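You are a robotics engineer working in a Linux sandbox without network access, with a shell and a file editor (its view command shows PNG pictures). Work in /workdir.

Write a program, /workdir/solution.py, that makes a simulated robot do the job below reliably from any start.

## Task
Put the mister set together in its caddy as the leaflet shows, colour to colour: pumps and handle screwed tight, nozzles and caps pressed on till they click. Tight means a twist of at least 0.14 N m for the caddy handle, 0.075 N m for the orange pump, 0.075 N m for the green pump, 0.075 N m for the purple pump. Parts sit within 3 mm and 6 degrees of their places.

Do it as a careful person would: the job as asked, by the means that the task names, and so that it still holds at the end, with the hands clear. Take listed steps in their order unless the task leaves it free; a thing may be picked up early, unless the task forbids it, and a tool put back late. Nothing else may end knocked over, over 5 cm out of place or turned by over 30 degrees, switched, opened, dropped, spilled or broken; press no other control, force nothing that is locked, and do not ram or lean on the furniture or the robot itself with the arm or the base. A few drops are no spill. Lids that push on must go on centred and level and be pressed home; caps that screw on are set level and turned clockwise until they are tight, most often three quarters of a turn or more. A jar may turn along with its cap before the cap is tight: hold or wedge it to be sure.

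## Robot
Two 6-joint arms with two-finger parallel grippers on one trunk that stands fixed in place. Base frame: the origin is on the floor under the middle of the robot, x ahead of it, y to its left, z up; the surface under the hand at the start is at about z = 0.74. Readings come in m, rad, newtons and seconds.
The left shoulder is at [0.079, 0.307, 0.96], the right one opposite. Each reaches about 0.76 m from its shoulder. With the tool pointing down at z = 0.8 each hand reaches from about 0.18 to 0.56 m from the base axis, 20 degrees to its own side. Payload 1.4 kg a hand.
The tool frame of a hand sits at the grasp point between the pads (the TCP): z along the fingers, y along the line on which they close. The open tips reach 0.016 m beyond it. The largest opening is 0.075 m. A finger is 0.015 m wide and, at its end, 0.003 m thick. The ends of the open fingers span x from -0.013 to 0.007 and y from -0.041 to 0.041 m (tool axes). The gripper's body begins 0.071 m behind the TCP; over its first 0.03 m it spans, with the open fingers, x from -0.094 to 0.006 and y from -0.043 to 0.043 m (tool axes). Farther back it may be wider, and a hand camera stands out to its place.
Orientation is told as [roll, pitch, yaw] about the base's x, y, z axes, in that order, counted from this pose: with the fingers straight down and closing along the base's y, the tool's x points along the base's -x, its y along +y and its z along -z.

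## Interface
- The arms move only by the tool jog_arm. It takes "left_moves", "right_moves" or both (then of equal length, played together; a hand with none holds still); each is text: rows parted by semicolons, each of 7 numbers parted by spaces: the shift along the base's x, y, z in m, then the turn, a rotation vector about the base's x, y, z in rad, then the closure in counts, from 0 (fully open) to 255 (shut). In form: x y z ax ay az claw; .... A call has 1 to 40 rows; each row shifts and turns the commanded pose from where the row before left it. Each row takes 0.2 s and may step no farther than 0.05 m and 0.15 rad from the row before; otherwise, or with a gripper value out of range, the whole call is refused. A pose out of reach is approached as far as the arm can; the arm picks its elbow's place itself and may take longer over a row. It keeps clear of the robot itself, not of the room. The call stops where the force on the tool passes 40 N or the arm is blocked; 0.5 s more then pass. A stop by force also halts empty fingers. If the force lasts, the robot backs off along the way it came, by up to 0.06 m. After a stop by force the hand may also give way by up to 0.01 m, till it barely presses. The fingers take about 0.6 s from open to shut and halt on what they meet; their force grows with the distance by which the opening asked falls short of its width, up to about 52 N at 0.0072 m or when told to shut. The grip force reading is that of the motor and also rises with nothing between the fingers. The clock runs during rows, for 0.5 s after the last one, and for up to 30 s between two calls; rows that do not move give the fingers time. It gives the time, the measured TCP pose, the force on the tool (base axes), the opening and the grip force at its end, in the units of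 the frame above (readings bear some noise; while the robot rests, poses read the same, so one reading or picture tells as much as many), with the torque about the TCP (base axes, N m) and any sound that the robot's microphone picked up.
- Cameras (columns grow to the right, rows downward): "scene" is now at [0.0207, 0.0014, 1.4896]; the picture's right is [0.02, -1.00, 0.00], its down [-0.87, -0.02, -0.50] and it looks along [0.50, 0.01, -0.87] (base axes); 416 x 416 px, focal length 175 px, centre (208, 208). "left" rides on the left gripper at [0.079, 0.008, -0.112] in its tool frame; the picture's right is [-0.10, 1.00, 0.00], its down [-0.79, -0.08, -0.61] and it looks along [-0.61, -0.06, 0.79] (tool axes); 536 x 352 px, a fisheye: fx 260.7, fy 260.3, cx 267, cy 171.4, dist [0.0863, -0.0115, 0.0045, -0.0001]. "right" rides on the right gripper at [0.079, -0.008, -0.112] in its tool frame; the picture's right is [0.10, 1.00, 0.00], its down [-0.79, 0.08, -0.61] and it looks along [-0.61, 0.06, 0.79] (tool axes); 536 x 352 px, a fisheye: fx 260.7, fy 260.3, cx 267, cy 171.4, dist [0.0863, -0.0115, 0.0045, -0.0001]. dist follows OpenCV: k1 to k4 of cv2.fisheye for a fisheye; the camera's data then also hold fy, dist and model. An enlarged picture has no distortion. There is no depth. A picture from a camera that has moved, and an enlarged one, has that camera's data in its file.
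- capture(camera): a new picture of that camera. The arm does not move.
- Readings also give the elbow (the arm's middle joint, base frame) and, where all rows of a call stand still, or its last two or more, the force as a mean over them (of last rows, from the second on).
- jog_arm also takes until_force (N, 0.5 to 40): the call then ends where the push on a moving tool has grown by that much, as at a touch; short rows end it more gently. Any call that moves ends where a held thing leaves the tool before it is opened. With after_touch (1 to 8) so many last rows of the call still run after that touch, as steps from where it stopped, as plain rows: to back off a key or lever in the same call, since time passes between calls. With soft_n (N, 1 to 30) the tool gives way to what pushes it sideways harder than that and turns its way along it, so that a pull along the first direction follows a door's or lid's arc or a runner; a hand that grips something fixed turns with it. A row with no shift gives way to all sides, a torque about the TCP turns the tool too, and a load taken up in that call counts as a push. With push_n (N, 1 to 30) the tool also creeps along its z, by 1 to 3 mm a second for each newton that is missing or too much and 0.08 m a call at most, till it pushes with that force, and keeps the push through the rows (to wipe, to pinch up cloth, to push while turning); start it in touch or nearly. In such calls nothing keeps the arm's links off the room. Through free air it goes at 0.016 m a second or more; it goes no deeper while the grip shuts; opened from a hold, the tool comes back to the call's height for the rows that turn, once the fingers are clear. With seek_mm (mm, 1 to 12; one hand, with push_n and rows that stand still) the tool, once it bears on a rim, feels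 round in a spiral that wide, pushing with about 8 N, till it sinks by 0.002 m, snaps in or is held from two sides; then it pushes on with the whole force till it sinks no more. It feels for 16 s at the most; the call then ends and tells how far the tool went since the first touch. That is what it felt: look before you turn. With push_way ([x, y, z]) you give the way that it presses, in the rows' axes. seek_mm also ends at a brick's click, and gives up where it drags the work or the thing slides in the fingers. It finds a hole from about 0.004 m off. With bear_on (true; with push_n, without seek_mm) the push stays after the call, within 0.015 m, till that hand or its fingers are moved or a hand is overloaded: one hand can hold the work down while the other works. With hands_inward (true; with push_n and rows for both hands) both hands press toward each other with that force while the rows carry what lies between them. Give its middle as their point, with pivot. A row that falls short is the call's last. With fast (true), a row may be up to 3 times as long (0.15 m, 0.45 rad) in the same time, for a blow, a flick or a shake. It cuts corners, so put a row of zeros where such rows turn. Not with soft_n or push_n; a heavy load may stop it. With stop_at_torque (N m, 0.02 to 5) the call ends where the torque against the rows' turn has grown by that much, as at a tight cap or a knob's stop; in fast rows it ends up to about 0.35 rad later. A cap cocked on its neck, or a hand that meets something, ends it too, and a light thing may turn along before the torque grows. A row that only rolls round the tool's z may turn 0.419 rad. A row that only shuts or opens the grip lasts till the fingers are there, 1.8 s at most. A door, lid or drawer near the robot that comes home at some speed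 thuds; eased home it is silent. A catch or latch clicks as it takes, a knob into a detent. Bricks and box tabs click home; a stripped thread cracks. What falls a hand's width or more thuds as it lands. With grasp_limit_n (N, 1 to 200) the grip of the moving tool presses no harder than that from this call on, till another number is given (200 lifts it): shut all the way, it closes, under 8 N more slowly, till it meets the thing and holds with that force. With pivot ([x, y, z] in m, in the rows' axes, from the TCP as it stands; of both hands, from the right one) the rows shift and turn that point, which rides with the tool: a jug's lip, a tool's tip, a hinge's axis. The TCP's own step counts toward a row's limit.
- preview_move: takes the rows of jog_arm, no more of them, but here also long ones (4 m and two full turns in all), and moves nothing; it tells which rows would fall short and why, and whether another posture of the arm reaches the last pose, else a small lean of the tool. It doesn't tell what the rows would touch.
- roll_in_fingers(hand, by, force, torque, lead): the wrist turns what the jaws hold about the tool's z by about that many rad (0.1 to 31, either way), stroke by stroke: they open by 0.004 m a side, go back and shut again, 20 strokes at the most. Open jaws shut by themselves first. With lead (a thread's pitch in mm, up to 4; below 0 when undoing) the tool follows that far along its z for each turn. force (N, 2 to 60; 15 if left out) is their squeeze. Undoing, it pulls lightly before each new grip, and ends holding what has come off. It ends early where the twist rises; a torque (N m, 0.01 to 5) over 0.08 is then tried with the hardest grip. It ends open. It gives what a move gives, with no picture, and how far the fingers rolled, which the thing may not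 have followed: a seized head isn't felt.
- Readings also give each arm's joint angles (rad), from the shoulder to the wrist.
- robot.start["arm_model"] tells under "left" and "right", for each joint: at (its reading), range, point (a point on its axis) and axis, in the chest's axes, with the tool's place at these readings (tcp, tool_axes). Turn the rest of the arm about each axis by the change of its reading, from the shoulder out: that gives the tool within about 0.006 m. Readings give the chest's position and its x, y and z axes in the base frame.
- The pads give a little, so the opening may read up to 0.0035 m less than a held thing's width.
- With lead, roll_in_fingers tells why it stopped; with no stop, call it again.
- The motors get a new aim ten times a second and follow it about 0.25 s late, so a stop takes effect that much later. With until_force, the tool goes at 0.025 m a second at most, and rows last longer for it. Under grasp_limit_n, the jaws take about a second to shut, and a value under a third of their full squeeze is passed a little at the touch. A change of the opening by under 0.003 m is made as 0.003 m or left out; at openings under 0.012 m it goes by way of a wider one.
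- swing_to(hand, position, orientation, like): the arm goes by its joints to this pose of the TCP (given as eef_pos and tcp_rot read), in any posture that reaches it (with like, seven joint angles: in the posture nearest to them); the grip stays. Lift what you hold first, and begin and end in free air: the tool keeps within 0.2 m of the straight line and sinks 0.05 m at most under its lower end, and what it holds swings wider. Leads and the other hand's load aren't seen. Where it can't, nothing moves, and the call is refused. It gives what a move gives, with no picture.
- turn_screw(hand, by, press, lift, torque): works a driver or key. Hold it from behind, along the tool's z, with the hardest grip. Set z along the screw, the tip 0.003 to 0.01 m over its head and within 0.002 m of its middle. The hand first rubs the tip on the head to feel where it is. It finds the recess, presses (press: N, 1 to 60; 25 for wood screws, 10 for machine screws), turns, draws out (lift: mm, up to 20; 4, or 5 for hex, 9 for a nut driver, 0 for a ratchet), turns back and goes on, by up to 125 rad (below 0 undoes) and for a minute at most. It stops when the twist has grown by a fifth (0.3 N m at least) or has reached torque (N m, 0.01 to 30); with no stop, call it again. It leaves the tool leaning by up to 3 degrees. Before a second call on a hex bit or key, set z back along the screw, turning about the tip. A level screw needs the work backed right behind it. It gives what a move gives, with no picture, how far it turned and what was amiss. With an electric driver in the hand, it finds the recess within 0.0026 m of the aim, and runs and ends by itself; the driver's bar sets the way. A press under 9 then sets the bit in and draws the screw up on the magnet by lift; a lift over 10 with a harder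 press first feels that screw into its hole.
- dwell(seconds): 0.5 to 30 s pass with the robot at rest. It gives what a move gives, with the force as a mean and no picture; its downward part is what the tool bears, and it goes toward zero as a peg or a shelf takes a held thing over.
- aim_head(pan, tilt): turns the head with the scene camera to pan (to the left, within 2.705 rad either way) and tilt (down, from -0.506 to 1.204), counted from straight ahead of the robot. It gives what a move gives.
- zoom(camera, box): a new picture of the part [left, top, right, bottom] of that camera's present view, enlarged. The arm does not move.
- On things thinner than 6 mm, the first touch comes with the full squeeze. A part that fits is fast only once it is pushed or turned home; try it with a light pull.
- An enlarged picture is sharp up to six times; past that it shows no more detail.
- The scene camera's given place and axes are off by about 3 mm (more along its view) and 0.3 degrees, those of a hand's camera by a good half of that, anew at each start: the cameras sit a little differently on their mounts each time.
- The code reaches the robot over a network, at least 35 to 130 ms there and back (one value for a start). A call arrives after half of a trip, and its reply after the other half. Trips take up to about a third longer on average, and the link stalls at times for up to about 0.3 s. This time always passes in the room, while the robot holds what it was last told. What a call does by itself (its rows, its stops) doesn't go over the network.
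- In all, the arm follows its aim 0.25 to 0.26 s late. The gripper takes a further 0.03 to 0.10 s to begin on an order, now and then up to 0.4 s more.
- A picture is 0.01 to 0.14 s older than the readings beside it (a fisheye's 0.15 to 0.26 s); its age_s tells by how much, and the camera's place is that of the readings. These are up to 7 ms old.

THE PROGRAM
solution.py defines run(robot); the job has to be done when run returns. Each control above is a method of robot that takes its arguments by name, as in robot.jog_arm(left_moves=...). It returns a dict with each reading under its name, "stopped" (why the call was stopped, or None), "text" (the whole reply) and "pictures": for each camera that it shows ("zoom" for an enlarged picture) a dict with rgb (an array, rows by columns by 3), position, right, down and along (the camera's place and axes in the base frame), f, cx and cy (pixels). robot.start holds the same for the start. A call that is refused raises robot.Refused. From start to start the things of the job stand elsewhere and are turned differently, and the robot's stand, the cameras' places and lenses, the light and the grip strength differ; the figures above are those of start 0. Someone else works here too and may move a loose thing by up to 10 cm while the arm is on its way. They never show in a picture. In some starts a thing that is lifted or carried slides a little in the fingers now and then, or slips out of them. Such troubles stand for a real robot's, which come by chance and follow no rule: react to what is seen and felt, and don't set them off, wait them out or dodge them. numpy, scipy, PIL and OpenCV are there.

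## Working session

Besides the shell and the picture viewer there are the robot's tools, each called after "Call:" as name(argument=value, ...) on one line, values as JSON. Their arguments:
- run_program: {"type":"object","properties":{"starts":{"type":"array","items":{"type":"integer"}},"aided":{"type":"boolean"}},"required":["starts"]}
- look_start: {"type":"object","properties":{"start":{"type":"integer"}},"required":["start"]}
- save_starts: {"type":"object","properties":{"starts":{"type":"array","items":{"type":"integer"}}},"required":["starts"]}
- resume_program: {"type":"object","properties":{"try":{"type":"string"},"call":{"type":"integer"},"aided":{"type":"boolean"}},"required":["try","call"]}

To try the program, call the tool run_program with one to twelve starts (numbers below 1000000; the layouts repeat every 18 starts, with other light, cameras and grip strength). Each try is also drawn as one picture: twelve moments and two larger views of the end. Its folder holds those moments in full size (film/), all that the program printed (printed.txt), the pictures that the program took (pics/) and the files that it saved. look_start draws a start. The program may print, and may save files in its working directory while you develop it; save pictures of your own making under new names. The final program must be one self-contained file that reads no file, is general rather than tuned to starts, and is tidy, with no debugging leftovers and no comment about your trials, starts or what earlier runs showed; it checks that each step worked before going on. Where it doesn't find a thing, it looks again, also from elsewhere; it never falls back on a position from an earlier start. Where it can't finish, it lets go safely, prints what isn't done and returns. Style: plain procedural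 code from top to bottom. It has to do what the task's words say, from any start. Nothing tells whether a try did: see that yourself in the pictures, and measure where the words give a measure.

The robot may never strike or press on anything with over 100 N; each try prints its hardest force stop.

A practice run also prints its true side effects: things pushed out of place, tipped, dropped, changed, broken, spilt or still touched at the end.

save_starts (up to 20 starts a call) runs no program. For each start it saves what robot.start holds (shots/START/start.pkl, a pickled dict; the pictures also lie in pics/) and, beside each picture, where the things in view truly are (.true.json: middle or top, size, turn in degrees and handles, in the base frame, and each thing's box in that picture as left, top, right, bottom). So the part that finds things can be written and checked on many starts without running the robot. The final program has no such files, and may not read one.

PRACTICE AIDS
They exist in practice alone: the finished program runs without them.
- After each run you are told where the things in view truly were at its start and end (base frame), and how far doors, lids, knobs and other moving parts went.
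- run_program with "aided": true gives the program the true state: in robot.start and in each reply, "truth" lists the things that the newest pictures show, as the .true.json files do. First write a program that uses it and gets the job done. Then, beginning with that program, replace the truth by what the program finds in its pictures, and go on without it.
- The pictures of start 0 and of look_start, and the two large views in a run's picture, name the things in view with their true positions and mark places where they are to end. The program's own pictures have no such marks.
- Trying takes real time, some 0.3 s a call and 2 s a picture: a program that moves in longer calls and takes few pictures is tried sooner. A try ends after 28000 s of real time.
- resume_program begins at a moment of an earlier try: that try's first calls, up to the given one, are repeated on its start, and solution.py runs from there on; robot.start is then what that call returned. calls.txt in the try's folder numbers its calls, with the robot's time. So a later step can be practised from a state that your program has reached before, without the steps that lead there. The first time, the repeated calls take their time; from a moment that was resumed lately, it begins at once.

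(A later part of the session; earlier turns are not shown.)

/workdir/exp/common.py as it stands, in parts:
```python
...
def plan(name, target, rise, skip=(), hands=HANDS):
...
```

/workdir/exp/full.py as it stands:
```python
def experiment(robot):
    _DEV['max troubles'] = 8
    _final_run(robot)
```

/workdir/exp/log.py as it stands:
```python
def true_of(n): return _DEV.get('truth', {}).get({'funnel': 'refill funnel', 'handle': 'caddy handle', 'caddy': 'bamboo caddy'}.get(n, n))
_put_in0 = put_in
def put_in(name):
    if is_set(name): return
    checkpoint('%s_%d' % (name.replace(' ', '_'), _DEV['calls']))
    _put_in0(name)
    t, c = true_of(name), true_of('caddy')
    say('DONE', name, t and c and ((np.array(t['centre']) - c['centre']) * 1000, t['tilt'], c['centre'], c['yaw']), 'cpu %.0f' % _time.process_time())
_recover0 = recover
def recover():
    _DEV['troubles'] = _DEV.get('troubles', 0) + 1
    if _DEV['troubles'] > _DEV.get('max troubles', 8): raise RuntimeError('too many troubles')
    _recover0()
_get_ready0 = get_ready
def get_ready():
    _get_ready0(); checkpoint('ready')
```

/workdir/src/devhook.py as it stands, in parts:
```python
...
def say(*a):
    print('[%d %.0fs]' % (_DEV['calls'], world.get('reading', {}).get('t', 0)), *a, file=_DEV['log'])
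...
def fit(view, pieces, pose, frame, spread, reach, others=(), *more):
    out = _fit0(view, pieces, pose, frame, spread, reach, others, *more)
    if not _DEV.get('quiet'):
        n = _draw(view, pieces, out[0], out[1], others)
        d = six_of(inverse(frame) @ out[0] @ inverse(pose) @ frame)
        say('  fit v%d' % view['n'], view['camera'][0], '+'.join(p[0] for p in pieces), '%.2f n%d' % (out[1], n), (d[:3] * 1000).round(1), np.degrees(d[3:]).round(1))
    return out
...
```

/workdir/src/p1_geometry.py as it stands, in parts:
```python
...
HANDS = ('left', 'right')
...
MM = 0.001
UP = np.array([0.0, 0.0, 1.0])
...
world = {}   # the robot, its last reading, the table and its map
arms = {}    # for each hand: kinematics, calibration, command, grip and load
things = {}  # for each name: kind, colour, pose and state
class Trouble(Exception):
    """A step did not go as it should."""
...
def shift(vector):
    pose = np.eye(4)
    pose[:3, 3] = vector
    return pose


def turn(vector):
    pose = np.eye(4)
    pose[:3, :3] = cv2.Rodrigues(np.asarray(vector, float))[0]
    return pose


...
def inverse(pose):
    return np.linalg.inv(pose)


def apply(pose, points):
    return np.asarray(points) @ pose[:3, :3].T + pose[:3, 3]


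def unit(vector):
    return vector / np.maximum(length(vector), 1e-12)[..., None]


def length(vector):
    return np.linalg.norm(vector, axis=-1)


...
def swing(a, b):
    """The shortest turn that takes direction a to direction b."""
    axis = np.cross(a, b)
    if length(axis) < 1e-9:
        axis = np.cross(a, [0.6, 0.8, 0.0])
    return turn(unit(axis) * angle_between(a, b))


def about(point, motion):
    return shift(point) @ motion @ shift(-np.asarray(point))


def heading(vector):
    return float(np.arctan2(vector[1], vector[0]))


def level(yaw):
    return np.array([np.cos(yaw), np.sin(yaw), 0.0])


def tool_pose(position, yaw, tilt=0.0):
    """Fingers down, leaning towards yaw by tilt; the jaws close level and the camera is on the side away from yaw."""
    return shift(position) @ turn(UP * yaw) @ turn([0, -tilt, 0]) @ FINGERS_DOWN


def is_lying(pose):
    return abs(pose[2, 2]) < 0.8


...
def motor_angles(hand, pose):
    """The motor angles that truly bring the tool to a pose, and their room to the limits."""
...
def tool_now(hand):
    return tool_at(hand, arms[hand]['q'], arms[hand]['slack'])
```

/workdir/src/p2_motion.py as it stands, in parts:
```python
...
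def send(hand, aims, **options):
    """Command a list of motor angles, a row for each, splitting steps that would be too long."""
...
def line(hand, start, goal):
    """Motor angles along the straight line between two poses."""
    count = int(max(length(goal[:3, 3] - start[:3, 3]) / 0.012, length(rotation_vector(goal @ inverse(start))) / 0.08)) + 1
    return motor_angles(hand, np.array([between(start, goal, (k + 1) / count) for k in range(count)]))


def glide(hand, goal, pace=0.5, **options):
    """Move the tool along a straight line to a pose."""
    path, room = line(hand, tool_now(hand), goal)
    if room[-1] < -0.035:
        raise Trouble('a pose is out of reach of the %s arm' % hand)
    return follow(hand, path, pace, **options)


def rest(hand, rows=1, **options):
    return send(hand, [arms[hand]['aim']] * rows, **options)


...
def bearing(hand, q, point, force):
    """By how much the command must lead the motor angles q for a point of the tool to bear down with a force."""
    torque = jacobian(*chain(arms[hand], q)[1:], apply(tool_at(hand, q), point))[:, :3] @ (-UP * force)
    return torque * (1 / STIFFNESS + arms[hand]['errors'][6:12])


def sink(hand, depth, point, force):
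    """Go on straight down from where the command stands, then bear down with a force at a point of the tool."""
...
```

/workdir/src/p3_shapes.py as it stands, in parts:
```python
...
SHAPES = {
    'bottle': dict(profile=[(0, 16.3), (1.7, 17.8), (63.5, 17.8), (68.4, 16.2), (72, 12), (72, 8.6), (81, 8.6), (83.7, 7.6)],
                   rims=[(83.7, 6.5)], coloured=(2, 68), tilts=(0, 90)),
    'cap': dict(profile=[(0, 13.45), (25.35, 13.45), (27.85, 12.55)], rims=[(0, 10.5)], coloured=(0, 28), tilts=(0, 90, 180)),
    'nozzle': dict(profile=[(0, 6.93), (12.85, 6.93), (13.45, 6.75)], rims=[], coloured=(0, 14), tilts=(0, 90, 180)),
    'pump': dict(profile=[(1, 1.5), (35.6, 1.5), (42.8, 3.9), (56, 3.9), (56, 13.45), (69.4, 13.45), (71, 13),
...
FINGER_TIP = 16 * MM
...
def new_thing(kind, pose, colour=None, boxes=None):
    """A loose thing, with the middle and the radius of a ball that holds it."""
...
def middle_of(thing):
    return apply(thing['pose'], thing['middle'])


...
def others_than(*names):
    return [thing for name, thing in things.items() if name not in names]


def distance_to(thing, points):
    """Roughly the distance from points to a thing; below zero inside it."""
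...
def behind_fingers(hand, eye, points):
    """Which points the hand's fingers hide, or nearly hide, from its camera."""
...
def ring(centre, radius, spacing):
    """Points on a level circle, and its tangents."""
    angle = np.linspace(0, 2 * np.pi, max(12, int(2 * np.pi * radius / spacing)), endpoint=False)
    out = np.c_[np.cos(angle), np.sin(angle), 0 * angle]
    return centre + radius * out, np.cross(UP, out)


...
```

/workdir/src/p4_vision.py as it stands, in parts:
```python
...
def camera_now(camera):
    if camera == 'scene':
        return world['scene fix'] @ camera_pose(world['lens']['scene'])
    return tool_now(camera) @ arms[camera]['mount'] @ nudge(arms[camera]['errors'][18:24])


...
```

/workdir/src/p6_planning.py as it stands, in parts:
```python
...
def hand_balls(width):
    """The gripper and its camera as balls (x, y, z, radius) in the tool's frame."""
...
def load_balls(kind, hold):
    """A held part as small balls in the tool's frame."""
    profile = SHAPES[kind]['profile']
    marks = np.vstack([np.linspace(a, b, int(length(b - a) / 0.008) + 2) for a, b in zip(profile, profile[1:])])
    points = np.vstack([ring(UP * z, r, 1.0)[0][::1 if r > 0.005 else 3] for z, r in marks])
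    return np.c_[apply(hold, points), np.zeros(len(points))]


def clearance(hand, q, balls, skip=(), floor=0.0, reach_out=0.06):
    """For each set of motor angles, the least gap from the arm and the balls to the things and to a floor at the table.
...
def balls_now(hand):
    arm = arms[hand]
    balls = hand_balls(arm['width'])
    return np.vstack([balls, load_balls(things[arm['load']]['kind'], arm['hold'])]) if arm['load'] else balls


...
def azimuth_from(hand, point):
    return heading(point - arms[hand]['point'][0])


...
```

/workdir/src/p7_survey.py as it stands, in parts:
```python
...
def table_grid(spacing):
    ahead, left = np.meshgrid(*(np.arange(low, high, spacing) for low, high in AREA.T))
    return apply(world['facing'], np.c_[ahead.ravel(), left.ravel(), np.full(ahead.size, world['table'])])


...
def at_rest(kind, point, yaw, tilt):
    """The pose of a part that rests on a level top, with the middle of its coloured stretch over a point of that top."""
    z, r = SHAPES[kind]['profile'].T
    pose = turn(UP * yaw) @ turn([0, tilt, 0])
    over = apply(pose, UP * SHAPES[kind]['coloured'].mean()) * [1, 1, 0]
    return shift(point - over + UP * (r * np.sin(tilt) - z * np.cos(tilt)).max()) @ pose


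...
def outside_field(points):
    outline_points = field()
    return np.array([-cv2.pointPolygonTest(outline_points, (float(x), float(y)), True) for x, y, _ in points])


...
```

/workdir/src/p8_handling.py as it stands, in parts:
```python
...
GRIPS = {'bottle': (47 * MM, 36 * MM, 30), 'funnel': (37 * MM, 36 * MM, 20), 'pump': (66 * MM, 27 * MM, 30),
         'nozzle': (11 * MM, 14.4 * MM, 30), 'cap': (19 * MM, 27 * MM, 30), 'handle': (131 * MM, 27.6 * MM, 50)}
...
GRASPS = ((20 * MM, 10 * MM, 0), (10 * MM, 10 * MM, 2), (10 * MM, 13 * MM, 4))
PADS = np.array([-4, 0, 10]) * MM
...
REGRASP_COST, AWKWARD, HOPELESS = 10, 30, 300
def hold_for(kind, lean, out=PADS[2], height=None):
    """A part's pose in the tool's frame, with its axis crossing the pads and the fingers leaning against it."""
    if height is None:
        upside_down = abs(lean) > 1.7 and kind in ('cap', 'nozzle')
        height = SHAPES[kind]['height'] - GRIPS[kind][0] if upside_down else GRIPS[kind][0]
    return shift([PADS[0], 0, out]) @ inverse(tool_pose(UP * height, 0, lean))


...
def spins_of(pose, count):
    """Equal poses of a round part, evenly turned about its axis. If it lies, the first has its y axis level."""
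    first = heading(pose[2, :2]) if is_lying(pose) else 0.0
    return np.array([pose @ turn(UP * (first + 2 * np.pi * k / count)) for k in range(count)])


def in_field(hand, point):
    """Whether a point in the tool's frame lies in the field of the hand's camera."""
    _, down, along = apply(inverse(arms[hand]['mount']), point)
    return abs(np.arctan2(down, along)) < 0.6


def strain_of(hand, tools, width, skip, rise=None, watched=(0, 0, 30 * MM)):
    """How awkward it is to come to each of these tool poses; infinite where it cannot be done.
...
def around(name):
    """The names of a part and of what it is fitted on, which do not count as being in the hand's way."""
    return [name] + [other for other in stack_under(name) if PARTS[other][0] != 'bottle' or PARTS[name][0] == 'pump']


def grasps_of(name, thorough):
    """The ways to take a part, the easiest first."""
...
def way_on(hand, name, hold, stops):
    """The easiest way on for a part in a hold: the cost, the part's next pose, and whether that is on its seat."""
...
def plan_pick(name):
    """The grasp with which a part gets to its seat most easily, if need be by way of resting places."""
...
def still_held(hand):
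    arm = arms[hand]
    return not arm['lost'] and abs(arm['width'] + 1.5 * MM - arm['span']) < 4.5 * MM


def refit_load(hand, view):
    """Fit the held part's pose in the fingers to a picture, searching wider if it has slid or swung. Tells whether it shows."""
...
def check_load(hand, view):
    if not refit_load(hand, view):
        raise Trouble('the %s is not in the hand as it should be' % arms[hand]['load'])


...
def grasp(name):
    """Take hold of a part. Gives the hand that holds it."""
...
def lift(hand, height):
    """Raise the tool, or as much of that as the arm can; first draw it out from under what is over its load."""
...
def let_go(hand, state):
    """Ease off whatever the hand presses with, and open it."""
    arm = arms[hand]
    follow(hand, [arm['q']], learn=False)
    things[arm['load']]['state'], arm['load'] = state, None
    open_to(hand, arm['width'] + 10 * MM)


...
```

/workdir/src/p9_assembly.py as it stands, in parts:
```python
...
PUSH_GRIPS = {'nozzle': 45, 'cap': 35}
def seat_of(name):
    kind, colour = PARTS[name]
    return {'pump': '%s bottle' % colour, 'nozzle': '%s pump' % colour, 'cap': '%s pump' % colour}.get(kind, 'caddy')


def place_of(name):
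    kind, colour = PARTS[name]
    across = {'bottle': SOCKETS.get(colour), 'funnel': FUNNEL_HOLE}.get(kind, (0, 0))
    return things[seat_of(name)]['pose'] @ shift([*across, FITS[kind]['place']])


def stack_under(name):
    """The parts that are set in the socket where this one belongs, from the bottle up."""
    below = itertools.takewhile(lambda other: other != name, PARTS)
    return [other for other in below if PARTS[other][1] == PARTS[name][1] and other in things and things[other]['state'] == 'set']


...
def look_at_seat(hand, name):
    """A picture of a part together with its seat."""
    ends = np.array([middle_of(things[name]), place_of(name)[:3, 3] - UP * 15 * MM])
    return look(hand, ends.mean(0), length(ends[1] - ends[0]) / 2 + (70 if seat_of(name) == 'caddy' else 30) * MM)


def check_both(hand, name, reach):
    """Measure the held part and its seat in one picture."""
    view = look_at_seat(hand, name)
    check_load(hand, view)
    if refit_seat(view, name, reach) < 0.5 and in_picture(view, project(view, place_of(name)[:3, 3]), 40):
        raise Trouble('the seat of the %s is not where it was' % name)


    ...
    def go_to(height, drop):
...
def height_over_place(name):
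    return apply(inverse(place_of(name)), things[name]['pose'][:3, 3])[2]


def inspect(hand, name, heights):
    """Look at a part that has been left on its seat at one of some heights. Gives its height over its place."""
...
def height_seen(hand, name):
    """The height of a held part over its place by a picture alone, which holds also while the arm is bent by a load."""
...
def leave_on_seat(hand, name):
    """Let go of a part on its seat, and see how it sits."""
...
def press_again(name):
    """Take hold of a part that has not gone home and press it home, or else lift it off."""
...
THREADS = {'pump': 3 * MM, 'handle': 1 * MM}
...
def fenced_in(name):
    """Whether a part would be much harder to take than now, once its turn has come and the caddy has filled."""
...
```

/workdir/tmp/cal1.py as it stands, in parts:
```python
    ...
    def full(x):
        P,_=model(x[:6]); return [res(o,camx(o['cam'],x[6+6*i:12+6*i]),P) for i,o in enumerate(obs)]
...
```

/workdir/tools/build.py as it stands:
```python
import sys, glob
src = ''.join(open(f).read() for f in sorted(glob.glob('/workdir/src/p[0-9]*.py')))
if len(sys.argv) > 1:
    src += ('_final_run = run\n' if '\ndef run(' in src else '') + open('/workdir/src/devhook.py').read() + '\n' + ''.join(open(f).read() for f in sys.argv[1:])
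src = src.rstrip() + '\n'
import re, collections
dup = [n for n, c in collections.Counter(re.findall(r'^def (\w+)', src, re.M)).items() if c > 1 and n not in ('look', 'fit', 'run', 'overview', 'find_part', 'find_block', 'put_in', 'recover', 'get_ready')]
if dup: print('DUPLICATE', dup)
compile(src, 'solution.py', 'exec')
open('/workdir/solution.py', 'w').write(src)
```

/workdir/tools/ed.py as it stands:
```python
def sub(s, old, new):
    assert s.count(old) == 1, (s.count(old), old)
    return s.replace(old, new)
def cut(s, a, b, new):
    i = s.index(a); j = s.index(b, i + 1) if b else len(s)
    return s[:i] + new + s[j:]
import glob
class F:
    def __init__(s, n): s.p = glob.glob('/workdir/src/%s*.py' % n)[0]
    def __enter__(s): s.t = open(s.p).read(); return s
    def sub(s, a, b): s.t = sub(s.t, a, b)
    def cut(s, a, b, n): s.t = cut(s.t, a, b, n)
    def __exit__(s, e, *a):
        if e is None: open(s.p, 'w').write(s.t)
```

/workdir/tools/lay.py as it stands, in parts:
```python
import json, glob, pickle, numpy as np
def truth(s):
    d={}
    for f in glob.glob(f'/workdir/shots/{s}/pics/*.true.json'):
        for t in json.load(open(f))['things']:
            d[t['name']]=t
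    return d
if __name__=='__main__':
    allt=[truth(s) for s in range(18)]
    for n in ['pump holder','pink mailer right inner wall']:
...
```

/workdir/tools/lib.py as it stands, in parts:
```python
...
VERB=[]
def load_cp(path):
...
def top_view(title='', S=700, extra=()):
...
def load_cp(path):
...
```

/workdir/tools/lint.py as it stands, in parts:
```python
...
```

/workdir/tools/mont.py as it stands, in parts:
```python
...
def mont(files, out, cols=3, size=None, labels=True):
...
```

```bash
cd /workdir && cat > tmp/c2.py <<'E'
import sys; sys.path.insert(0,'/workdir/tools')
from lib import *
load_cp('042_start59/cp_ready.pkl')
del things['funnel']; del things['orange pump']
if len(sys.argv)>1: things['caddy']['pose'][:2,3]=[.507,-.102]
hand='right'
for name in ('purple nozzle','green nozzle'):
    t=things[name]; print(name,t['pose'][:3,3])
    balls=hand_balls(24*MM)
    res=[]
    for roll in (0,-15,15,-30,30):
      best=[]
      for lean in np.arange(35,70,2.5):
       for h in (11,14):
        hold=turn([0,0,0])@hold_for('nozzle',np.radians(lean),13*MM,h*MM)
        spins=spins_of(t['pose'],120)
        tools=spins@inverse(hold)
        tools=tools@about(np.array([-4,0,13])*MM,turn(UP*np.radians(roll)))
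        q,room=motor_angles(hand,tools)
        ok=room>0.03
        low=((tools[:, 2, :3] @ balls[:, :3].T - balls[:, 3]).min(1) + tools[:, 2, 3]-world['table'])[0]
        if ok.any() and low>0:
            gap=np.min([clearance(hand,motor_angles(hand,tools[ok]@shift(-UP*d))[0],balls,[name],-10*MM,30*MM) for d in (0,.02,.05)],0)
            for k in np.flatnonzero(gap>0.0005): best.append((round(q[ok][k][2],2),round(gap[k]*1000,1),lean,h,round(low*1000,1),q[ok][k]))
      best.sort(key=lambda b:-b[0])
      print(' roll',roll,len(best)); 
      for b in best[:2]: print('    ',b)
E
OMP_NUM_THREADS=1 python3 tmp/c2.py; OMP_NUM_THREADS=1 python3 tmp/c2.py std | head -16; python3 - <<'E'
import sys; sys.path.insert(0,'/workdir/tools')
from lay import truth
print(truth(3)['pump holder'], truth(3)['bamboo caddy'])
for s in range(18):
    d=truth(s)
    if 'mister leaflet' in d: print(d['mister leaflet'])
E
```

```text
purple nozzle [ 0.72 -0.25  0.74]
 roll 0 16
     (np.float64(0.77), np.float64(1.6), np.float64(45.0), 14, np.float64(6.7), array([0.14, 1.3 , 0.77, 0.32, 1.81, 0.22]))
     (np.float64(0.6), np.float64(0.9), np.float64(42.5), 11, np.float64(3.8), array([0.13, 1.38, 0.6 , 0.45, 1.8 , 0.23]))
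 roll -15 8
     (np.float64(0.77), np.float64(2.2), np.float64(47.5), 14, np.float64(4.1), array([0.18, 1.32, 0.77, 0.29, 1.92, 0.06]))
     (np.float64(0.62), np.float64(0.8), np.float64(45.0), 11, np.float64(1.3), array([0.17, 1.38, 0.62, 0.41, 1.91, 0.07]))
 roll 15 22
     (np.float64(0.85), np.float64(1.5), np.float64(45.0), 14, np.float64(4.3), array([0.1 , 1.27, 0.85, 0.26, 1.71, 0.38]))
     (np.float64(0.71), np.float64(1.5), np.float64(42.5), 11, np.float64(1.6), array([0.1 , 1.33, 0.71, 0.38, 1.71, 0.39]))
 roll -30 10
     (np.float64(0.97), np.float64(0.8), np.float64(55.0), 14, np.float64(1.3), array([ 0.22,  1.27,  0.97,  0.03,  2.03, -0.18]))
     (np.float64(0.91), np.float64(1.4), np.float64(55.0), 14, np.float64(1.3), array([ 0.23,  1.3 ,  0.91,  0.08,  2.08, -0.14]))
 roll 30 22
     (np.float64(0.76), np.float64(0.6), np.float64(42.5), 14, np.float64(2.8), array([0.07, 1.3 , 0.76, 0.34, 1.61, 0.55]))
     (np.float64(0.75), np.float64(0.6), np.float64(42.5), 14, np.float64(2.8), array([0.06, 1.31, 0.75, 0.36, 1.57, 0.5 ]))
green nozzle [ 0.72 -0.46  0.74]
 roll 0 5
     (np.float64(0.54), np.float64(3.2), np.float64(52.5), 14, np.float64(4.5), array([-0.32,  1.45,  0.54,  0.34,  1.15, -0.38]))
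     (np.float64(0.53), np.float64(3.2), np.float64(52.5), 11, np.float64(1.5), array([-0.33,  1.46,  0.53,  0.34,  1.15, -0.38]))
 roll -15 29
     (np.float64(0.84), np.float64(1.4), np.float64(52.5), 14, np.float64(3.7), array([-0.28,  1.32,  0.84,  0.13,  1.3 , -0.5 ]))
     (np.float64(0.83), np.float64(1.4), np.float64(52.5), 11, np.float64(0.7), array([-0.28,  1.32,  0.83,  0.12,  1.3 , -0.5 ]))
 roll 15 0
 roll -30 40
     (np.float64(1.01), np.float64(2.7), np.float64(55.0), 14, np.float64(1.4), array([-0.26,  1.26,  1.01, -0.05,  1.35, -0.7 ]))
     (np.float64(0.99), np.float64(3.4), np.float64(55.0), 14, np.float64(1.4), array([-0.27,  1.26,  0.99, -0.02,  1.3 , -0.74]))
 roll 30 1
     (np.float64(0.53), np.float64(5.8), np.float64(55.0), 14, np.float64(1.4), array([-0.11,  1.45,  0.53,  0.46,  2.34,  1.21]))
purple nozzle [ 0.72 -0.25  0.74]
 roll 0 23
     (np.float64(0.89), np.float64(1.1), np.float64(47.5), 14, np.float64(6.5), array([0.14, 1.26, 0.89, 0.2 , 1.82, 0.22]))
     (np.float64(0.77), np.float64(1.6), np.float64(45.0), 11, np.float64(3.7), array([0.14, 1.31, 0.77, 0.31, 1.81, 0.22]))
 roll -15 23
     (np.float64(0.88), np.float64(1.8), np.float64(50.0), 14, np.float64(3.9), array([0.18, 1.28, 0.88, 0.17, 1.94, 0.05]))
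     (np.float64(0.83), np.float64(0.6), np.float64(50.0), 14, np.float64(3.9), array([0.19, 1.3 , 0.83, 0.22, 1.98, 0.09]))
 roll 15 26
     (np.float64(0.85), np.float64(1.5), np.float64(45.0), 14, np.float64(4.3), array([0.1 , 1.27, 0.85, 0.26, 1.71, 0.38]))
     (np.float64(0.71), np.float64(1.5), np.float64(42.5), 11, np.float64(1.6), array([0.1 , 1.33, 0.71, 0.38, 1.71, 0.39]))
 roll -30 14
     (np.float64(0.97), np.float64(0.8), np.float64(55.0), 14, np.float64(1.3), array([ 0.22,  1.27,  0.97,  0.03,  2.03, -0.18]))
     (np.float64(0.91), np.float64(1.4), np.float64(55.0), 14, np.float64(1.3), array([ 0.23,  1.3 ,  0.91,  0.08,  2.08, -0.14]))
 roll 30 28
     (np.float64(0.76), np.float64(0.6), np.float64(42.5), 14, np.float64(2.8), array([0.07, 1.3 , 0.76, 0.34, 1.61, 0.55]))
     (np.float64(0.75), np.float64(0.6), np.float64(42.5), 14, np.float64(2.8), array([0.06, 1.31, 0.75, 0.36, 1.57, 0.5 ]))
{'name': 'pump holder', 'centre': [0.515, -0.154, 0.775], 'size': [0.23, 0.08, 0.07], 'yaw': -88.0, 'tilt': 0, 'foot_top_z': [0.74, 0.81], 'box': [-25, 184, 63, 237]} {'name': 'bamboo caddy', 'centre': [0.487, 0.127, 0.76], 'size': [0.152, 0.152, 0.041], 'yaw': 5.0, 'tilt': 0, 'foot_top_z': [0.74, 0.781], 'box': [52, 158, 145, 231]}
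{'name': 'mister leaflet', 'centre': [0.552, 0.515, 0.873], 'size': [0.42, 0.193, 0.265], 'yaw': -39.0, 'tilt': 0, 'foot_top_z': [0.74, 1.005], 'box': [284, 40, 587, 383]}
```

```bash
cd /workdir && cp -r src src_bak_042
cat > tmp/ed1.py <<'E'
import sys; sys.path.insert(0,'/workdir/tools')
from ed import F
with F('p9') as f:
    f.cut("# For each kind: the height of its place over its seat's foot;", "PUSH_GRIPS =", '''# For each kind: the height of its place over its seat's foot; how far above that place it begins its way down, passes
# over its seat, meets the seat's mouth and comes to rest by itself; and the step by which it feels for the mouth.
FITS = {kind: dict(zip(('place', 'rise', 'clear', 'mouth', 'rest', 'step'), np.array(heights) * MM)) for kind, heights in {
    'funnel': (9, 50, 17, 16.8, 0, 0.8), 'bottle': (9, 50, 17.6, 17.5, 0, 0.7), 'pump': (17.5, 95, 65.2, 10.2, 6, 3.0),
    'nozzle': (79.2, 40, 7.7, 7.55, 7.5, 0.9), 'cap': (71, 52, 22, 8.3, 8, 1.0), 'handle': (28.4, 42, 12.6, 12.3, 4, 1.2)}.items()}
# Steps ahead of the camera, the way in which a picture tells least, and across.
SEARCH = ((0, 0), (0, 0), (1, 0), (-1, 0), (0, 0), (2, 0), (-2, 0), (0.5, 0.6), (-0.5, -0.6), (3, 0), (-3, 0), (0.5, -0.6), (-0.5, 0.6))
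''')
    f.cut("    ahead = level(heading(spin[:3, 3] - camera_now(hand)[:3, 3]))", "def height_over_place", '''    ahead, correction = level(heading(spin[:3, 3] - camera_now(hand)[:3, 3])), np.zeros(3)
    for attempt, (out, across) in enumerate(SEARCH):
        wanted = (out * ahead + across * np.cross(UP, ahead)) * heights['step']
        offset = wanted + correction
        say('  attempt', name, attempt, 'correction %.1f %.1f' % (correction @ ahead * 1000, np.cross(ahead, correction)[2] * 1000))
        if attempt == 0:
            trim = trim - go_to(heights['clear'] + 13 * MM, 18 * MM)
        trim = trim - go_to(heights['clear'] + 6 * MM, 18 * MM) * (0.8 if attempt == 0 else 0.3)
        check_both(hand, name, 4 * MM)
        if kind == 'pump' and any(go_to(heights['clear'] - depth, 18 * MM)[2] > 4 * MM for depth in (8 * MM, 24 * MM)):
            continue
        for count in range(5):
            miss = go_to(heights['mouth'] + 4.5 * MM, 18 * MM)
            trim = trim - 0.5 * miss
            if length(miss[:2]) < (0.45 + 0.1 * count) * MM and abs(miss[2]) < 2 * MM:
                break
        if kind in PUSH_GRIPS:
            go_to(heights['mouth'] - 1.5 * MM, 24 * MM)
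            squeeze(hand, PUSH_GRIPS[kind])
            sink(hand, 0, arm['hold'][:3, 3], 2)
        else:
            go_to(heights['mouth'] - (3 if kind == 'pump' else 6.5) * MM, 27 * MM)
            if kind == 'pump' or height_over_place(name) < heights['mouth'] - 3.5 * MM:
                sink(hand, max(height_over_place(name) - heights['rest'], 0), apply(arm['hold'], lip), 3)
                return
        height, aside = seen_on_seat(hand, name, wanted)
        # A nozzle that is pressed off centre jams on the stem.
        if kind == 'cap' or kind == 'nozzle' and length(aside) < 1.1 * MM:
            if press_home(hand, name, height if height > heights['mouth'] - 3 * MM else None, wanted) or not comes_free(hand, name):
                return
        correction = np.clip(correction - 0.85 * aside, -6 * MM, 6 * MM)
    raise Trouble('the %s does not go in' % name)


''')
    f.cut("def height_seen(hand, name):", "def count_as_set", '''def seen_on_seat(hand, name, wanted=0.0):
    """Where a held part is from where it is wanted, by a picture alone, which holds also while a load bends the arm.

    The picture gives a sight line. Gives the part's height over its place if it is centred, and how far it is aside
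    if it rests on its seat's mouth.
    """
    view = look_at_seat(hand, name)
    check_load(hand, view)
    seat, place = ['caddy'] if seat_of(name) == 'caddy' else stack_under(name), place_of(name)
    pieces = [(things[part]['kind'], inverse(place) @ things[part]['pose']) for part in seat]
    pose, share, _ = fit(view, pieces, place, place, [5 * MM] * 3 + [0.03] * 3, 11 * MM, others_than(*seat), 0)
    if share < 0.5:
        raise Trouble('the seat of the %s does not show' % name)
    eye, foot = apply(place @ inverse(pose), [view['eye'], things[name]['pose'][:3, 3]]) - place[:3, 3] - wanted
    ray = unit(foot - eye)
    over = foot - ray * (foot[:2] @ ray[:2]) / (ray[:2] @ ray[:2])
    beyond = np.clip((FITS[things[name]['kind']]['mouth'] - over[2]) * ray[2] / (ray[2] ** 2 + 0.03), -4 * MM, 4 * MM)
    say('   seen height %.1f beyond %.1f across %.1f dep %.0f' % (over[2] * 1000, beyond * 1000, np.cross(unit(ray * [1, 1, 0]), over)[2] * 1000, -np.degrees(np.arcsin(ray[2]))),
        'foot', foot * 1000, 'tilt', np.degrees(pose[:2, 2]))
    return over[2], (over + beyond * ray) * [1, 1, 0]


def press_home(hand, name, touch=None, wanted=0.0):
    """Press a held part down harder and harder till it snaps. Tells whether it has been pressed in full.

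    Given the height at which the part touched, stop early if it does not give way from there.
    """
    arm = arms[hand]
    aim, load, caught = arm['aim'], bearing(hand, arm['q'], arm['hold'][:3, 3], 1.0), True
    for force in range(3, 28, 3):
        send(hand, np.linspace(arm['aim'], aim + force * load, 4)[1:])
        say('   press', force, world['reading'][hand + '_ft_force'], 'height %.1f' % (height_over_place(name) * 1000))
        if force == 9 and touch is not None and not arm['snapped']:
            caught = seen_on_seat(hand, name, wanted)[0] < touch - 0.7 * MM
        if arm['snapped'] or not caught:
            break
    send(hand, np.linspace(arm['aim'], aim, force // 4 + 2)[1:])
    things[name]['presses'] = things[name].get('presses', 0) + caught
    return caught or arm['snapped']


def comes_free(hand, name):
    """Lift a held part a little and tell whether its seat stays behind; if that comes along, put both back."""
    tool, height = tool_now(hand), min(seen_on_seat(hand, name)[0], FITS[things[name]['kind']]['mouth'] + 2 * MM)
    for wiggle in (0, 5 * MM):
        for side in (1, -1) if wiggle else ():
            glide(hand, shift(UP * 6 * MM + side * wiggle * level(heading(tool[:, 1]) + np.pi / 2)) @ tool, 0.3, learn=False)
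        glide(hand, shift(UP * 14 * MM) @ tool, 0.3, learn=False)
        if seen_on_seat(hand, name)[0] > height + 3 * MM:
            return True
    glide(hand, tool, 0.3, learn=False)
    press_home(hand, name)
    return False


''')
    f.cut("    expected = heights['rest'] * (kind in THREADS)", "    let_go(hand, 'started')\n    back_off", '''    highest = {'pump': 14 * MM, 'handle': 7.5 * MM}.get(kind, 4.5 * MM)
    if kind in PUSH_GRIPS and not arms[hand]['snapped']:
        highest = 1.8 * MM if thing.get('presses', 0) > 1 else -np.inf
''')
    f.sub("    height = inspect(hand, name, [expected, heights['mouth']])", "    height = inspect(hand, name, [heights['rest'] * (kind in THREADS), heights['mouth']])")
    f.sub("    if height > expected + leeway or", "    if height > highest or")
    f.cut("def press_again(name):", "# ---------------------------------------------------------------- screwing", '''def press_again(name):
    """Take hold of a part that has not gone home and press it home, or else lift it off."""
    hand = grasp(name)
    squeeze(hand, PUSH_GRIPS[things[name]['kind']])
    press_home(hand, name)
    if arms[hand]['snapped'] or not comes_free(hand, name):
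        leave_on_seat(hand, name)
    else:
        lift(hand, 30 * MM)


''')
    f.sub('''    return min([option['cost'] for option in grasps_of(name, False)], default=HOPELESS)''',
          '''    return min([option['cost'] for option in grasps_of(name, False) or grasps_of(name, True)], default=HOPELESS)''')
    f.sub('''    if abs(squeeze(hand, grip) + 1.5 * MM - GRIPS[kind][1]) > 4.5 * MM:
        raise''', '''    if not squeeze(hand, grip, GRIPS[kind][1]):
        raise''')
with F('p2') as f:
    f.cut("def squeeze(hand, force):", "def descent", '''def grips(hand, span):
    """Whether the fingers stand as far apart as they would on something of this width."""
    return abs(arms[hand]['width'] + 1.5 * MM - span) < 4.5 * MM


def squeeze(hand, force, span=None):
    """Shut the fingers with a limited force. Tells whether they stop at the width that is expected."""
    arms[hand]['claw'] = 255
    rest(hand, 4, grasp_limit_n=force)
    if span and not grips(hand, span):
        say('   width %.1f' % (arms[hand]['width'] * 1000))
        rest(hand, 4)
        say('   width %.1f' % (arms[hand]['width'] * 1000))
    return not span or grips(hand, span)


''')
with F('p8') as f:
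    f.sub('''    arm = arms[hand]
    return not arm['lost'] and abs(arm['width'] + 1.5 * MM - arm['span']) < 4.5 * MM''', '''    return not arms[hand]['lost'] and grips(hand, arms[hand]['span'])''')
    f.sub("    squeeze(hand, GRIPS[thing['kind']][2])", "    squeeze(hand, GRIPS[thing['kind']][2], plan['span'])")
E
python3 tmp/ed1.py && grep -n "behind_fingers\|height_seen\|grips\b" src/p*.py
```

```text
src/p2_motion.py:116:def grips(hand, span):
src/p2_motion.py:125:    if span and not grips(hand, span):
src/p2_motion.py:129:    return not span or grips(hand, span)
src/p3_shapes.py:81:def behind_fingers(hand, eye, points):
src/p4_vision.py:76:        out |= behind_fingers(view['camera'], view['eye'], points)
src/p8_handling.py:83:    grips = [(None, GRIPS[kind][1])] + SPARE_GRIPS.get(kind, []) * (thorough and thing['state'] == 'loose')
src/p8_handling.py:85:    for (height, span), (extra, out, price) in itertools.product(grips, GRASPS):
src/p8_handling.py:199:    return not arms[hand]['lost'] and grips(hand, arms[hand]['span'])
```

```bash
cd /workdir && cat > tmp/ed2.py <<'E'
import sys; sys.path.insert(0,'/workdir/tools')
from ed import F
with F('p2') as f:
    f.t=f.t.replace('grips(hand, span)','shut_on(hand, span)')
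with F('p3') as f:
    f.cut("def behind_fingers(", "    heights = np.arange(-FINGER_TIP", '''def behind_fingers(eye, points, width):
    """Which points the fingers hide, or nearly hide, from an eye; all in the tool's frame."""
''')
    f.sub("out = np.abs(y) - arms[hand]['width'] / 2", "out = np.abs(y) - width / 2")
with F('p4') as f:
    f.sub("        out |= behind_fingers(view['camera'], view['eye'], points)", '''        to_tool = inverse(tool_now(view['camera']))
        out |= behind_fingers(apply(to_tool, view['eye']), apply(to_tool, points), arms[view['camera']]['width'])''')
with F('p8') as f:
    f.sub("grips(hand, arms[hand]['span'])", "shut_on(hand, arms[hand]['span'])")
    f.cut("# Other heights and widths at which", "# Ways to grasp", '''# Other heights, widths and rolls of the hand for a part that is hard to get at, to be put down in a better place.
SPARE_GRIPS = {'pump': [(10 * MM, 3 * MM, 0), (24 * MM, 3 * MM, 0)], 'handle': [(65 * MM, 8 * MM, 0)], 'bottle': [(20 * MM, 36 * MM, 0)],
               **{kind: [(None, GRIPS[kind][1], roll) for roll in (-0.27, 0.27)] for kind in ('nozzle', 'cap')}}
''')
    f.cut("def hold_for(", "def squared", '''def hold_for(kind, lean, out=PADS[2], height=None, roll=0.0):
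    """A part's pose in the tool's frame, with its axis crossing the pads and the fingers leaning against it."""
    if height is None:
        upside_down = abs(lean) > 1.7 and kind in ('cap', 'nozzle')
        height = SHAPES[kind]['height'] - GRIPS[kind][0] if upside_down else GRIPS[kind][0]
    return shift([PADS[0], 0, out]) @ turn(UP * roll) @ inverse(tool_pose(UP * height, 0, lean))


def holds_for(kind, step, out=PADS[2], height=None, span=None, roll=0.0):
    """The holds, by their leans in steps of degrees, in which the hand meets a part with its pads alone."""
    balls = hand_balls((span or GRIPS[kind][1]) + 5 * MM + abs(roll) * 10 * MM)
    holds = {lean: hold_for(kind, np.radians(lean), out, height, roll) for lean in np.arange(-180, 180, step)}
    return {lean: hold for lean, hold in holds.items() if (distance_to(new_thing(kind, hold), balls[:, :3]) > balls[:, 3]).all()}


''')
    f.cut("def in_field(", "def strain_of", '''def in_field(hand, points):
    """Which points in the tool's frame lie in the field of the hand's camera."""
    seen = apply(inverse(arms[hand]['mount']), points)
    return np.abs(np.arctan2(seen[..., 1], seen[..., 2])) < 0.6


def shows_in(hand, kind, hold, width):
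    """Whether the hand's camera sees enough of a part in a hold to measure it."""
    points = apply(hold, np.vstack([ring(UP * z, SHAPES[kind]['radius'], 1)[0] for z in np.linspace(*SHAPES[kind]['coloured'], 3)]))
    return np.mean(in_field(hand, points) & ~behind_fingers(arms[hand]['mount'][:3, 3], points, width)) > 0.3


''')
    f.cut("    spins = spins_of(thing['pose'], 60 if thorough else 30)", "def best_spin", '''    spins = spins_of(thing['pose'], 72 if thorough else 30)
    grips = [(None, GRIPS[kind][1], 0)] + SPARE_GRIPS.get(kind, []) * (thorough and thing['state'] == 'loose')
    found = {}
    for (height, span, roll), (extra, out, price) in itertools.product(grips, GRASPS):
        holds = holds_for(kind, 2.5 if thorough else 10, out, height, span, roll)
        tools = spins @ inverse(np.array(list(holds.values())))[:, None]
        for hand in HANDS:
            costs = price + strain_of(hand, tools.reshape(-1, 4, 4), span + extra, around(name)).reshape(len(holds), -1)
            for lean, row, cost in zip(holds, tools, costs):
                key = (hand, height, roll, lean // 5)
                least = cost.min() + (6 * (not shows_in(hand, kind, holds[lean], span)) if np.isfinite(cost.min()) else 0)
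                if least < found.get(key, {'cost': np.inf})['cost']:
                    found[key] = dict(cost=least, hand=hand, hold=holds[lean], tool=row[np.argmin(cost)], span=span, opening=span + extra)
    return sorted(found.values(), key=lambda grasp: grasp['cost'])


''')
    f.sub("    if things[name].get('aside') or abs(apply(inverse(hold), PADS)[2] - GRIPS[kind][0]) > 20 * MM:",
          "    if things[name].get('aside') or abs(apply(inverse(hold), PADS)[2] - GRIPS[kind][0]) > 20 * MM or abs(hold[1, 2]) > 0.12:")
    f.cut("def resting_places(name):", "def resting_strain", '''def bare_spots(name):
    """Points on the table that are well apart, and far from everything but one part."""
    spots = table_grid(0.02)
    spots = spots[outside_field(spots) < -0.01]
    room = np.min([distance_to(other, spots + UP * 0.01) - 0.03 * (other['kind'] == 'caddy') for other in others_than(name)], axis=0)
    chosen = []
    for spot in spots[np.argsort(-room)][:np.sum(room > 0.03)]:
        if len(chosen) < 30 and all(length(spot - other) > 0.055 for other in chosen):
            chosen.append(spot)
    return chosen


def free_among(name, poses):
    """Those of some poses of a part in which it is clear of everything else."""
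    balls = load_balls(things[name]['kind'], np.eye(4))[:, :3]
    points = np.array([apply(pose, balls) for pose in poses]).reshape(-1, len(balls), 3)
    free = np.min([distance_to(other, points).min(1) for other in others_than(name)], axis=0) > 0.012
    return [pose for pose, clear in zip(poses, free) if clear]


def resting_places(name):
    """Poses in which a part can be put down on bare table, as groups of equal spins."""
    kind = things[name]['kind']
    poses = [at_rest(kind, spot, yaw, tilt) for spot in bare_spots(name) for tilt in SHAPES[kind]['tilts'][:1 + world['upset']]
             for yaw in (np.arange(0, 6.28, 0.42) if np.sin(tilt) > 0.5 else [0])]
    return [spins_of(pose, 2 if is_lying(pose) else 20) for pose in free_among(name, poses)]


def toppling_places(hand, name):
    """Poses in which a held part is as low over bare table as the hand can bring it, though it will not stay so."""
    balls, poses = balls_now(hand), []
    for spot, yaw, lean in itertools.product(bare_spots(name), (-0.8, 0, 0.8), (-0.3, 0, 0.3, 0.6)):
        tool = tool_pose(spot, azimuth_from(hand, spot) + yaw, lean)
        lowest = (apply(tool, balls[:, :3])[:, 2] - balls[:, 3]).min()
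        poses.append(shift(UP * (world['table'] + 2 * MM - lowest)) @ tool @ arms[hand]['hold'])
    return [pose[None] for pose in free_among(name, poses)]


''')
    f.sub('''    if not np.isfinite(way[0]):
        raise Trouble('the %s cannot be set down''', '''    if not np.isfinite(way[0]) and toppling_places(hand, name):
        way = way_on(hand, name, arms[hand]['hold'], (toppling_places(hand, name), 0.0))
        world['upset'] = True
    if not np.isfinite(way[0]):
        raise Trouble('the %s cannot be set down''')
    f.cut("def refit_load(hand, view):", "    for angle, slide in itertools", '''def refit_load(hand, view):
    """Fit the held part's pose in the fingers to a picture, searching wider if it has slid or swung.

    Tells whether the picture bears that pose out.
    """
    arm = arms[hand]
    if not still_held(hand):
        raise Trouble('the %s has slipped out' % arm['load'])
    thing, tool = things[arm['load']], tool_now(hand)
    if not shows_in(hand, thing['kind'], arm['hold'], arm['width']):
        return True
    pieces, roll = [(thing['kind'], np.eye(4))], 0.015 + 0.7 * abs(arm['hold'][1, 2]) * (abs(arm['hold'][1, 2]) > 0.08)
    frame = shift(apply(tool, PADS)) @ swing(level(heading(tool[:, 1])), tool[:3, 1]) @ turn(UP * (heading(tool[:, 1]) - np.pi / 2))
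    pose, share, _ = fit(view, pieces, thing['pose'], frame, [0.7 * MM, 1 * MM, 1.5 * MM, roll, 0.025, roll], 3 * MM)
''')
    f.sub("[1.5 * MM, 1 * MM, 6 * MM, 0.015, 0.15, 0.015], 8 * MM)\n            if wide_share > share + 0.1:", "[1.5 * MM, 1 * MM, 6 * MM, roll, 0.15, roll], 8 * MM)\n            if wide_share > max(share + 0.1, 0.6):")
    f.sub('''    glide(hand, plan['tool'] @ shift(-UP * 25 * MM))
    glide(hand, plan['tool'], 0.3)
''', '''    trim = np.zeros(3)
    for back, pace in ((25 * MM, 0.5), (0, 0.3), (0, 0.3)):
        goal = plan['tool'] @ shift(-UP * back)
        glide(hand, shift(trim) @ goal, pace)
        miss = (tool_now(hand) - goal)[:3, 3]
        say('   reach miss', miss * 1000)
        if length(miss) > 4.5 * MM:
            trim = np.clip(trim - 0.8 * miss, -10 * MM, 10 * MM)
        elif not back:
            break
''')
    f.sub("'span %.0f' % (best['span'] * 1000),", "'span %.0f roll %.2f' % (best['span'] * 1000, best['hold'][1, 2]),")
E
python3 tmp/ed2.py && cat > tmp/c3.py <<'E'
import sys,time; sys.path.insert(0,'/workdir/tools')
from lib import *
VERB.append(1)
load_cp('042_start59/cp_ready.pkl')
things['funnel'].update(state='set',pose=place_of('funnel'))
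for n in ('orange pump','purple nozzle','green nozzle','orange cap'):
    t=time.time()
    try: print(n,[(g['hand'],round(g['cost']),round(g['span']*1000),round(g['hold'][1,2],2)) for g in grasps_of(n,True)[:4]], '%.1f'%(time.time()-t))
    except Trouble as e: print(e)
t=time.time(); print(fenced_in('orange pump'), time.time()-t)
load_cp('042_start70/cp_end.pkl')
t=time.time()
try: plan_pick('green nozzle')
except Trouble as e: print(e)
print(time.time()-t)
load_cp('042_start57/cp_end.pkl'); print([(n,t['state']) for n,t in things.items() if t['state']!='set'])
E
OMP_NUM_THREADS=1 python3 tmp/c3.py
```

```text
orange pump [('right', 29, 3, np.float64(0.0)), ('right', 37, 3, np.float64(0.0))] 0.9
purple nozzle [('right', 20, 14, np.float64(0.18)), ('right', 21, 14, np.float64(-0.2)), ('right', 22, 14, np.float64(0.0)), ('right', 24, 14, np.float64(-0.18))] 0.4
green nozzle [('right', 14, 14, np.float64(-0.21)), ('right', 25, 14, np.float64(0.0)), ('right', 25, 14, np.float64(-0.2))] 0.3
orange cap [('left', 3, 27, np.float64(0.0)), ('left', 3, 27, np.float64(0.0)), ('left', 5, 27, np.float64(0.22)), ('left', 5, 27, np.float64(0.21))] 0.5
  fence orange pump now 29 later 300
True 1.918529748916626
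('neither hand can get the green nozzle to its place', array([0.74, 0.21, 0.75]))
0.22536325454711914
[('caddy', 'loose'), ('rack', 'loose'), ('leaflet', 'loose'), ('handle', 'loose'), ('orange pump', 'loose'), ('orange cap', 'loose'), ('green cap', 'loose'), ('purple cap', 'loose'), ('orange nozzle', 'loose'), ('green nozzle', 'loose'), ('purple nozzle', 'loose'), ('green pump', 'loose'), ('purple pump', 'held'), ('clutter 36', 'loose'), ('clutter 39', 'loose')]
```

```bash
cd /workdir && cat > tmp/c4.py <<'E'
import sys,time; sys.path.insert(0,'/workdir/tools')
from lib import *
from mont import mont
load_cp('042_start70/cp_end.pkl')
mont([top_view('70 end')],'/workdir/tmp/m.png',1,700)
t=things['green nozzle']; print(t['pose'], distance_to(things['leaflet'],middle_of(t)))
print([(g['hand'],round(g['cost'])) for g in grasps_of('green nozzle',True)[:4]])
lf=things.pop('leaflet')
print([(g['hand'],round(g['cost'])) for g in grasps_of('green nozzle',True)[:4]])
hand='left'
for lean in range(-180,180,10):
    hold=hold_for('nozzle',np.radians(lean)); tools=spins_of(t['pose'],72)@inverse(hold)
    q,room=motor_angles(hand,tools); balls=hand_balls(24*MM)
    low=((tools[:, 2, :3] @ balls[:, :3].T - balls[:, 3]).min(1) + tools[:, 2, 3]-world['table'])
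    ok=(room>0.03)
    if ok.any(): print(lean, ok.sum(), 'low %.1f'%(low[ok].max()*1000), tools[ok][np.argmax(low[ok])][2,:3])
E
OMP_NUM_THREADS=1 python3 tmp/c4.py
```

```text
[[ 0.01 -0.64  0.77  0.73]
 [ 0.    0.77  0.64  0.2 ]
 [-1.   -0.    0.01  0.75]
 [ 0.    0.    0.    1.  ]] 0.03400370218335705
[]
[]
-180 22 low -42.8 [-0.17 -0.98  0.01]
-160 8 low -43.8 [0.   1.   0.01]
-150 13 low -43.9 [0.   1.   0.01]
-140 15 low -36.3 [ 0.55  0.71 -0.45]
-130 14 low -21.8 [ 0.46  0.71 -0.54]
-120 13 low -12.8 [ 0.33  0.77 -0.55]
-110 11 low -9.8 [ 0.2   0.82 -0.54]
-100 9 low -9.4 [ 0.09  0.87 -0.49]
-90 6 low -11.1 [ 0.01  0.94 -0.34]
-80 4 low -18.9 [-0.04  0.97 -0.26]
100 6 low -9.3 [-0.09 -0.87 -0.49]
110 11 low -8.9 [-0.25 -0.71 -0.66]
120 15 low -7.7 [-0.44 -0.5  -0.75]
130 17 low -7.4 [-0.59 -0.42 -0.69]
140 20 low -5.8 [-0.75 -0.26 -0.61]
150 22 low -26.8 [-0.3  -0.94 -0.16]
160 23 low -34.1 [-0.25 -0.97 -0.08]
170 24 low -39.9 [-0.26 -0.97 -0.04]
```

View /workdir/tmp/m.png

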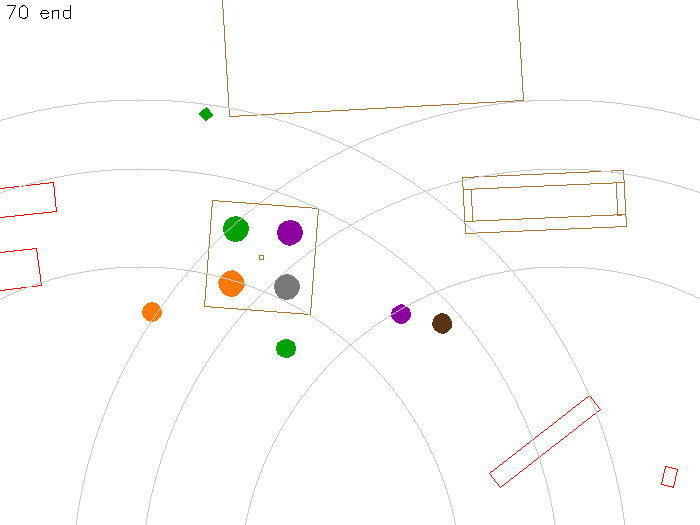

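```bash
cd /workdir
python3 tools/build.py exp/log.py exp/full.py && python3 tools/lint.py | grep -v "unused local"; OMP_NUM_THREADS=1 python3 tools/smoke.py 2>&1 | tail -5; cat tools/smoke.py | head -50; cat tools/log.sh
```

```text
unused globals ['restore']
longest line 224 lines 2349
first call jog_arm
"""run the built file up to its first robot call"""
import pickle, os, glob
os.makedirs('/tmp/smoke', exist_ok=True); os.chdir('/tmp/smoke')
g = {}; exec(compile(open('/workdir/solution.py').read(), 'solution.py', 'exec'), g)
class Robot:
    class Refused(Exception): pass
    start = pickle.load(open('/workdir/shots/0/start.pkl', 'rb'))
    def __getattr__(s, n):
        def call(**k): print('first call', n); raise SystemExit
        return call
g['run'](Robot())
#!/bin/bash
# short log of a run: log.sh RUN [from call] [to call]
awk -F'[][ ]' -v a=${2:-0} -v b=${3:-99999} '/^\[/{c=$2} c>=a && c<=b' /workdir/runs/$1/dev.txt | grep -v "${SKIP:-fit v\|try v\|plunge to\|CHECKPOINT\|  block \|  found \|   press }" | cut -c1-${W:-200}
```

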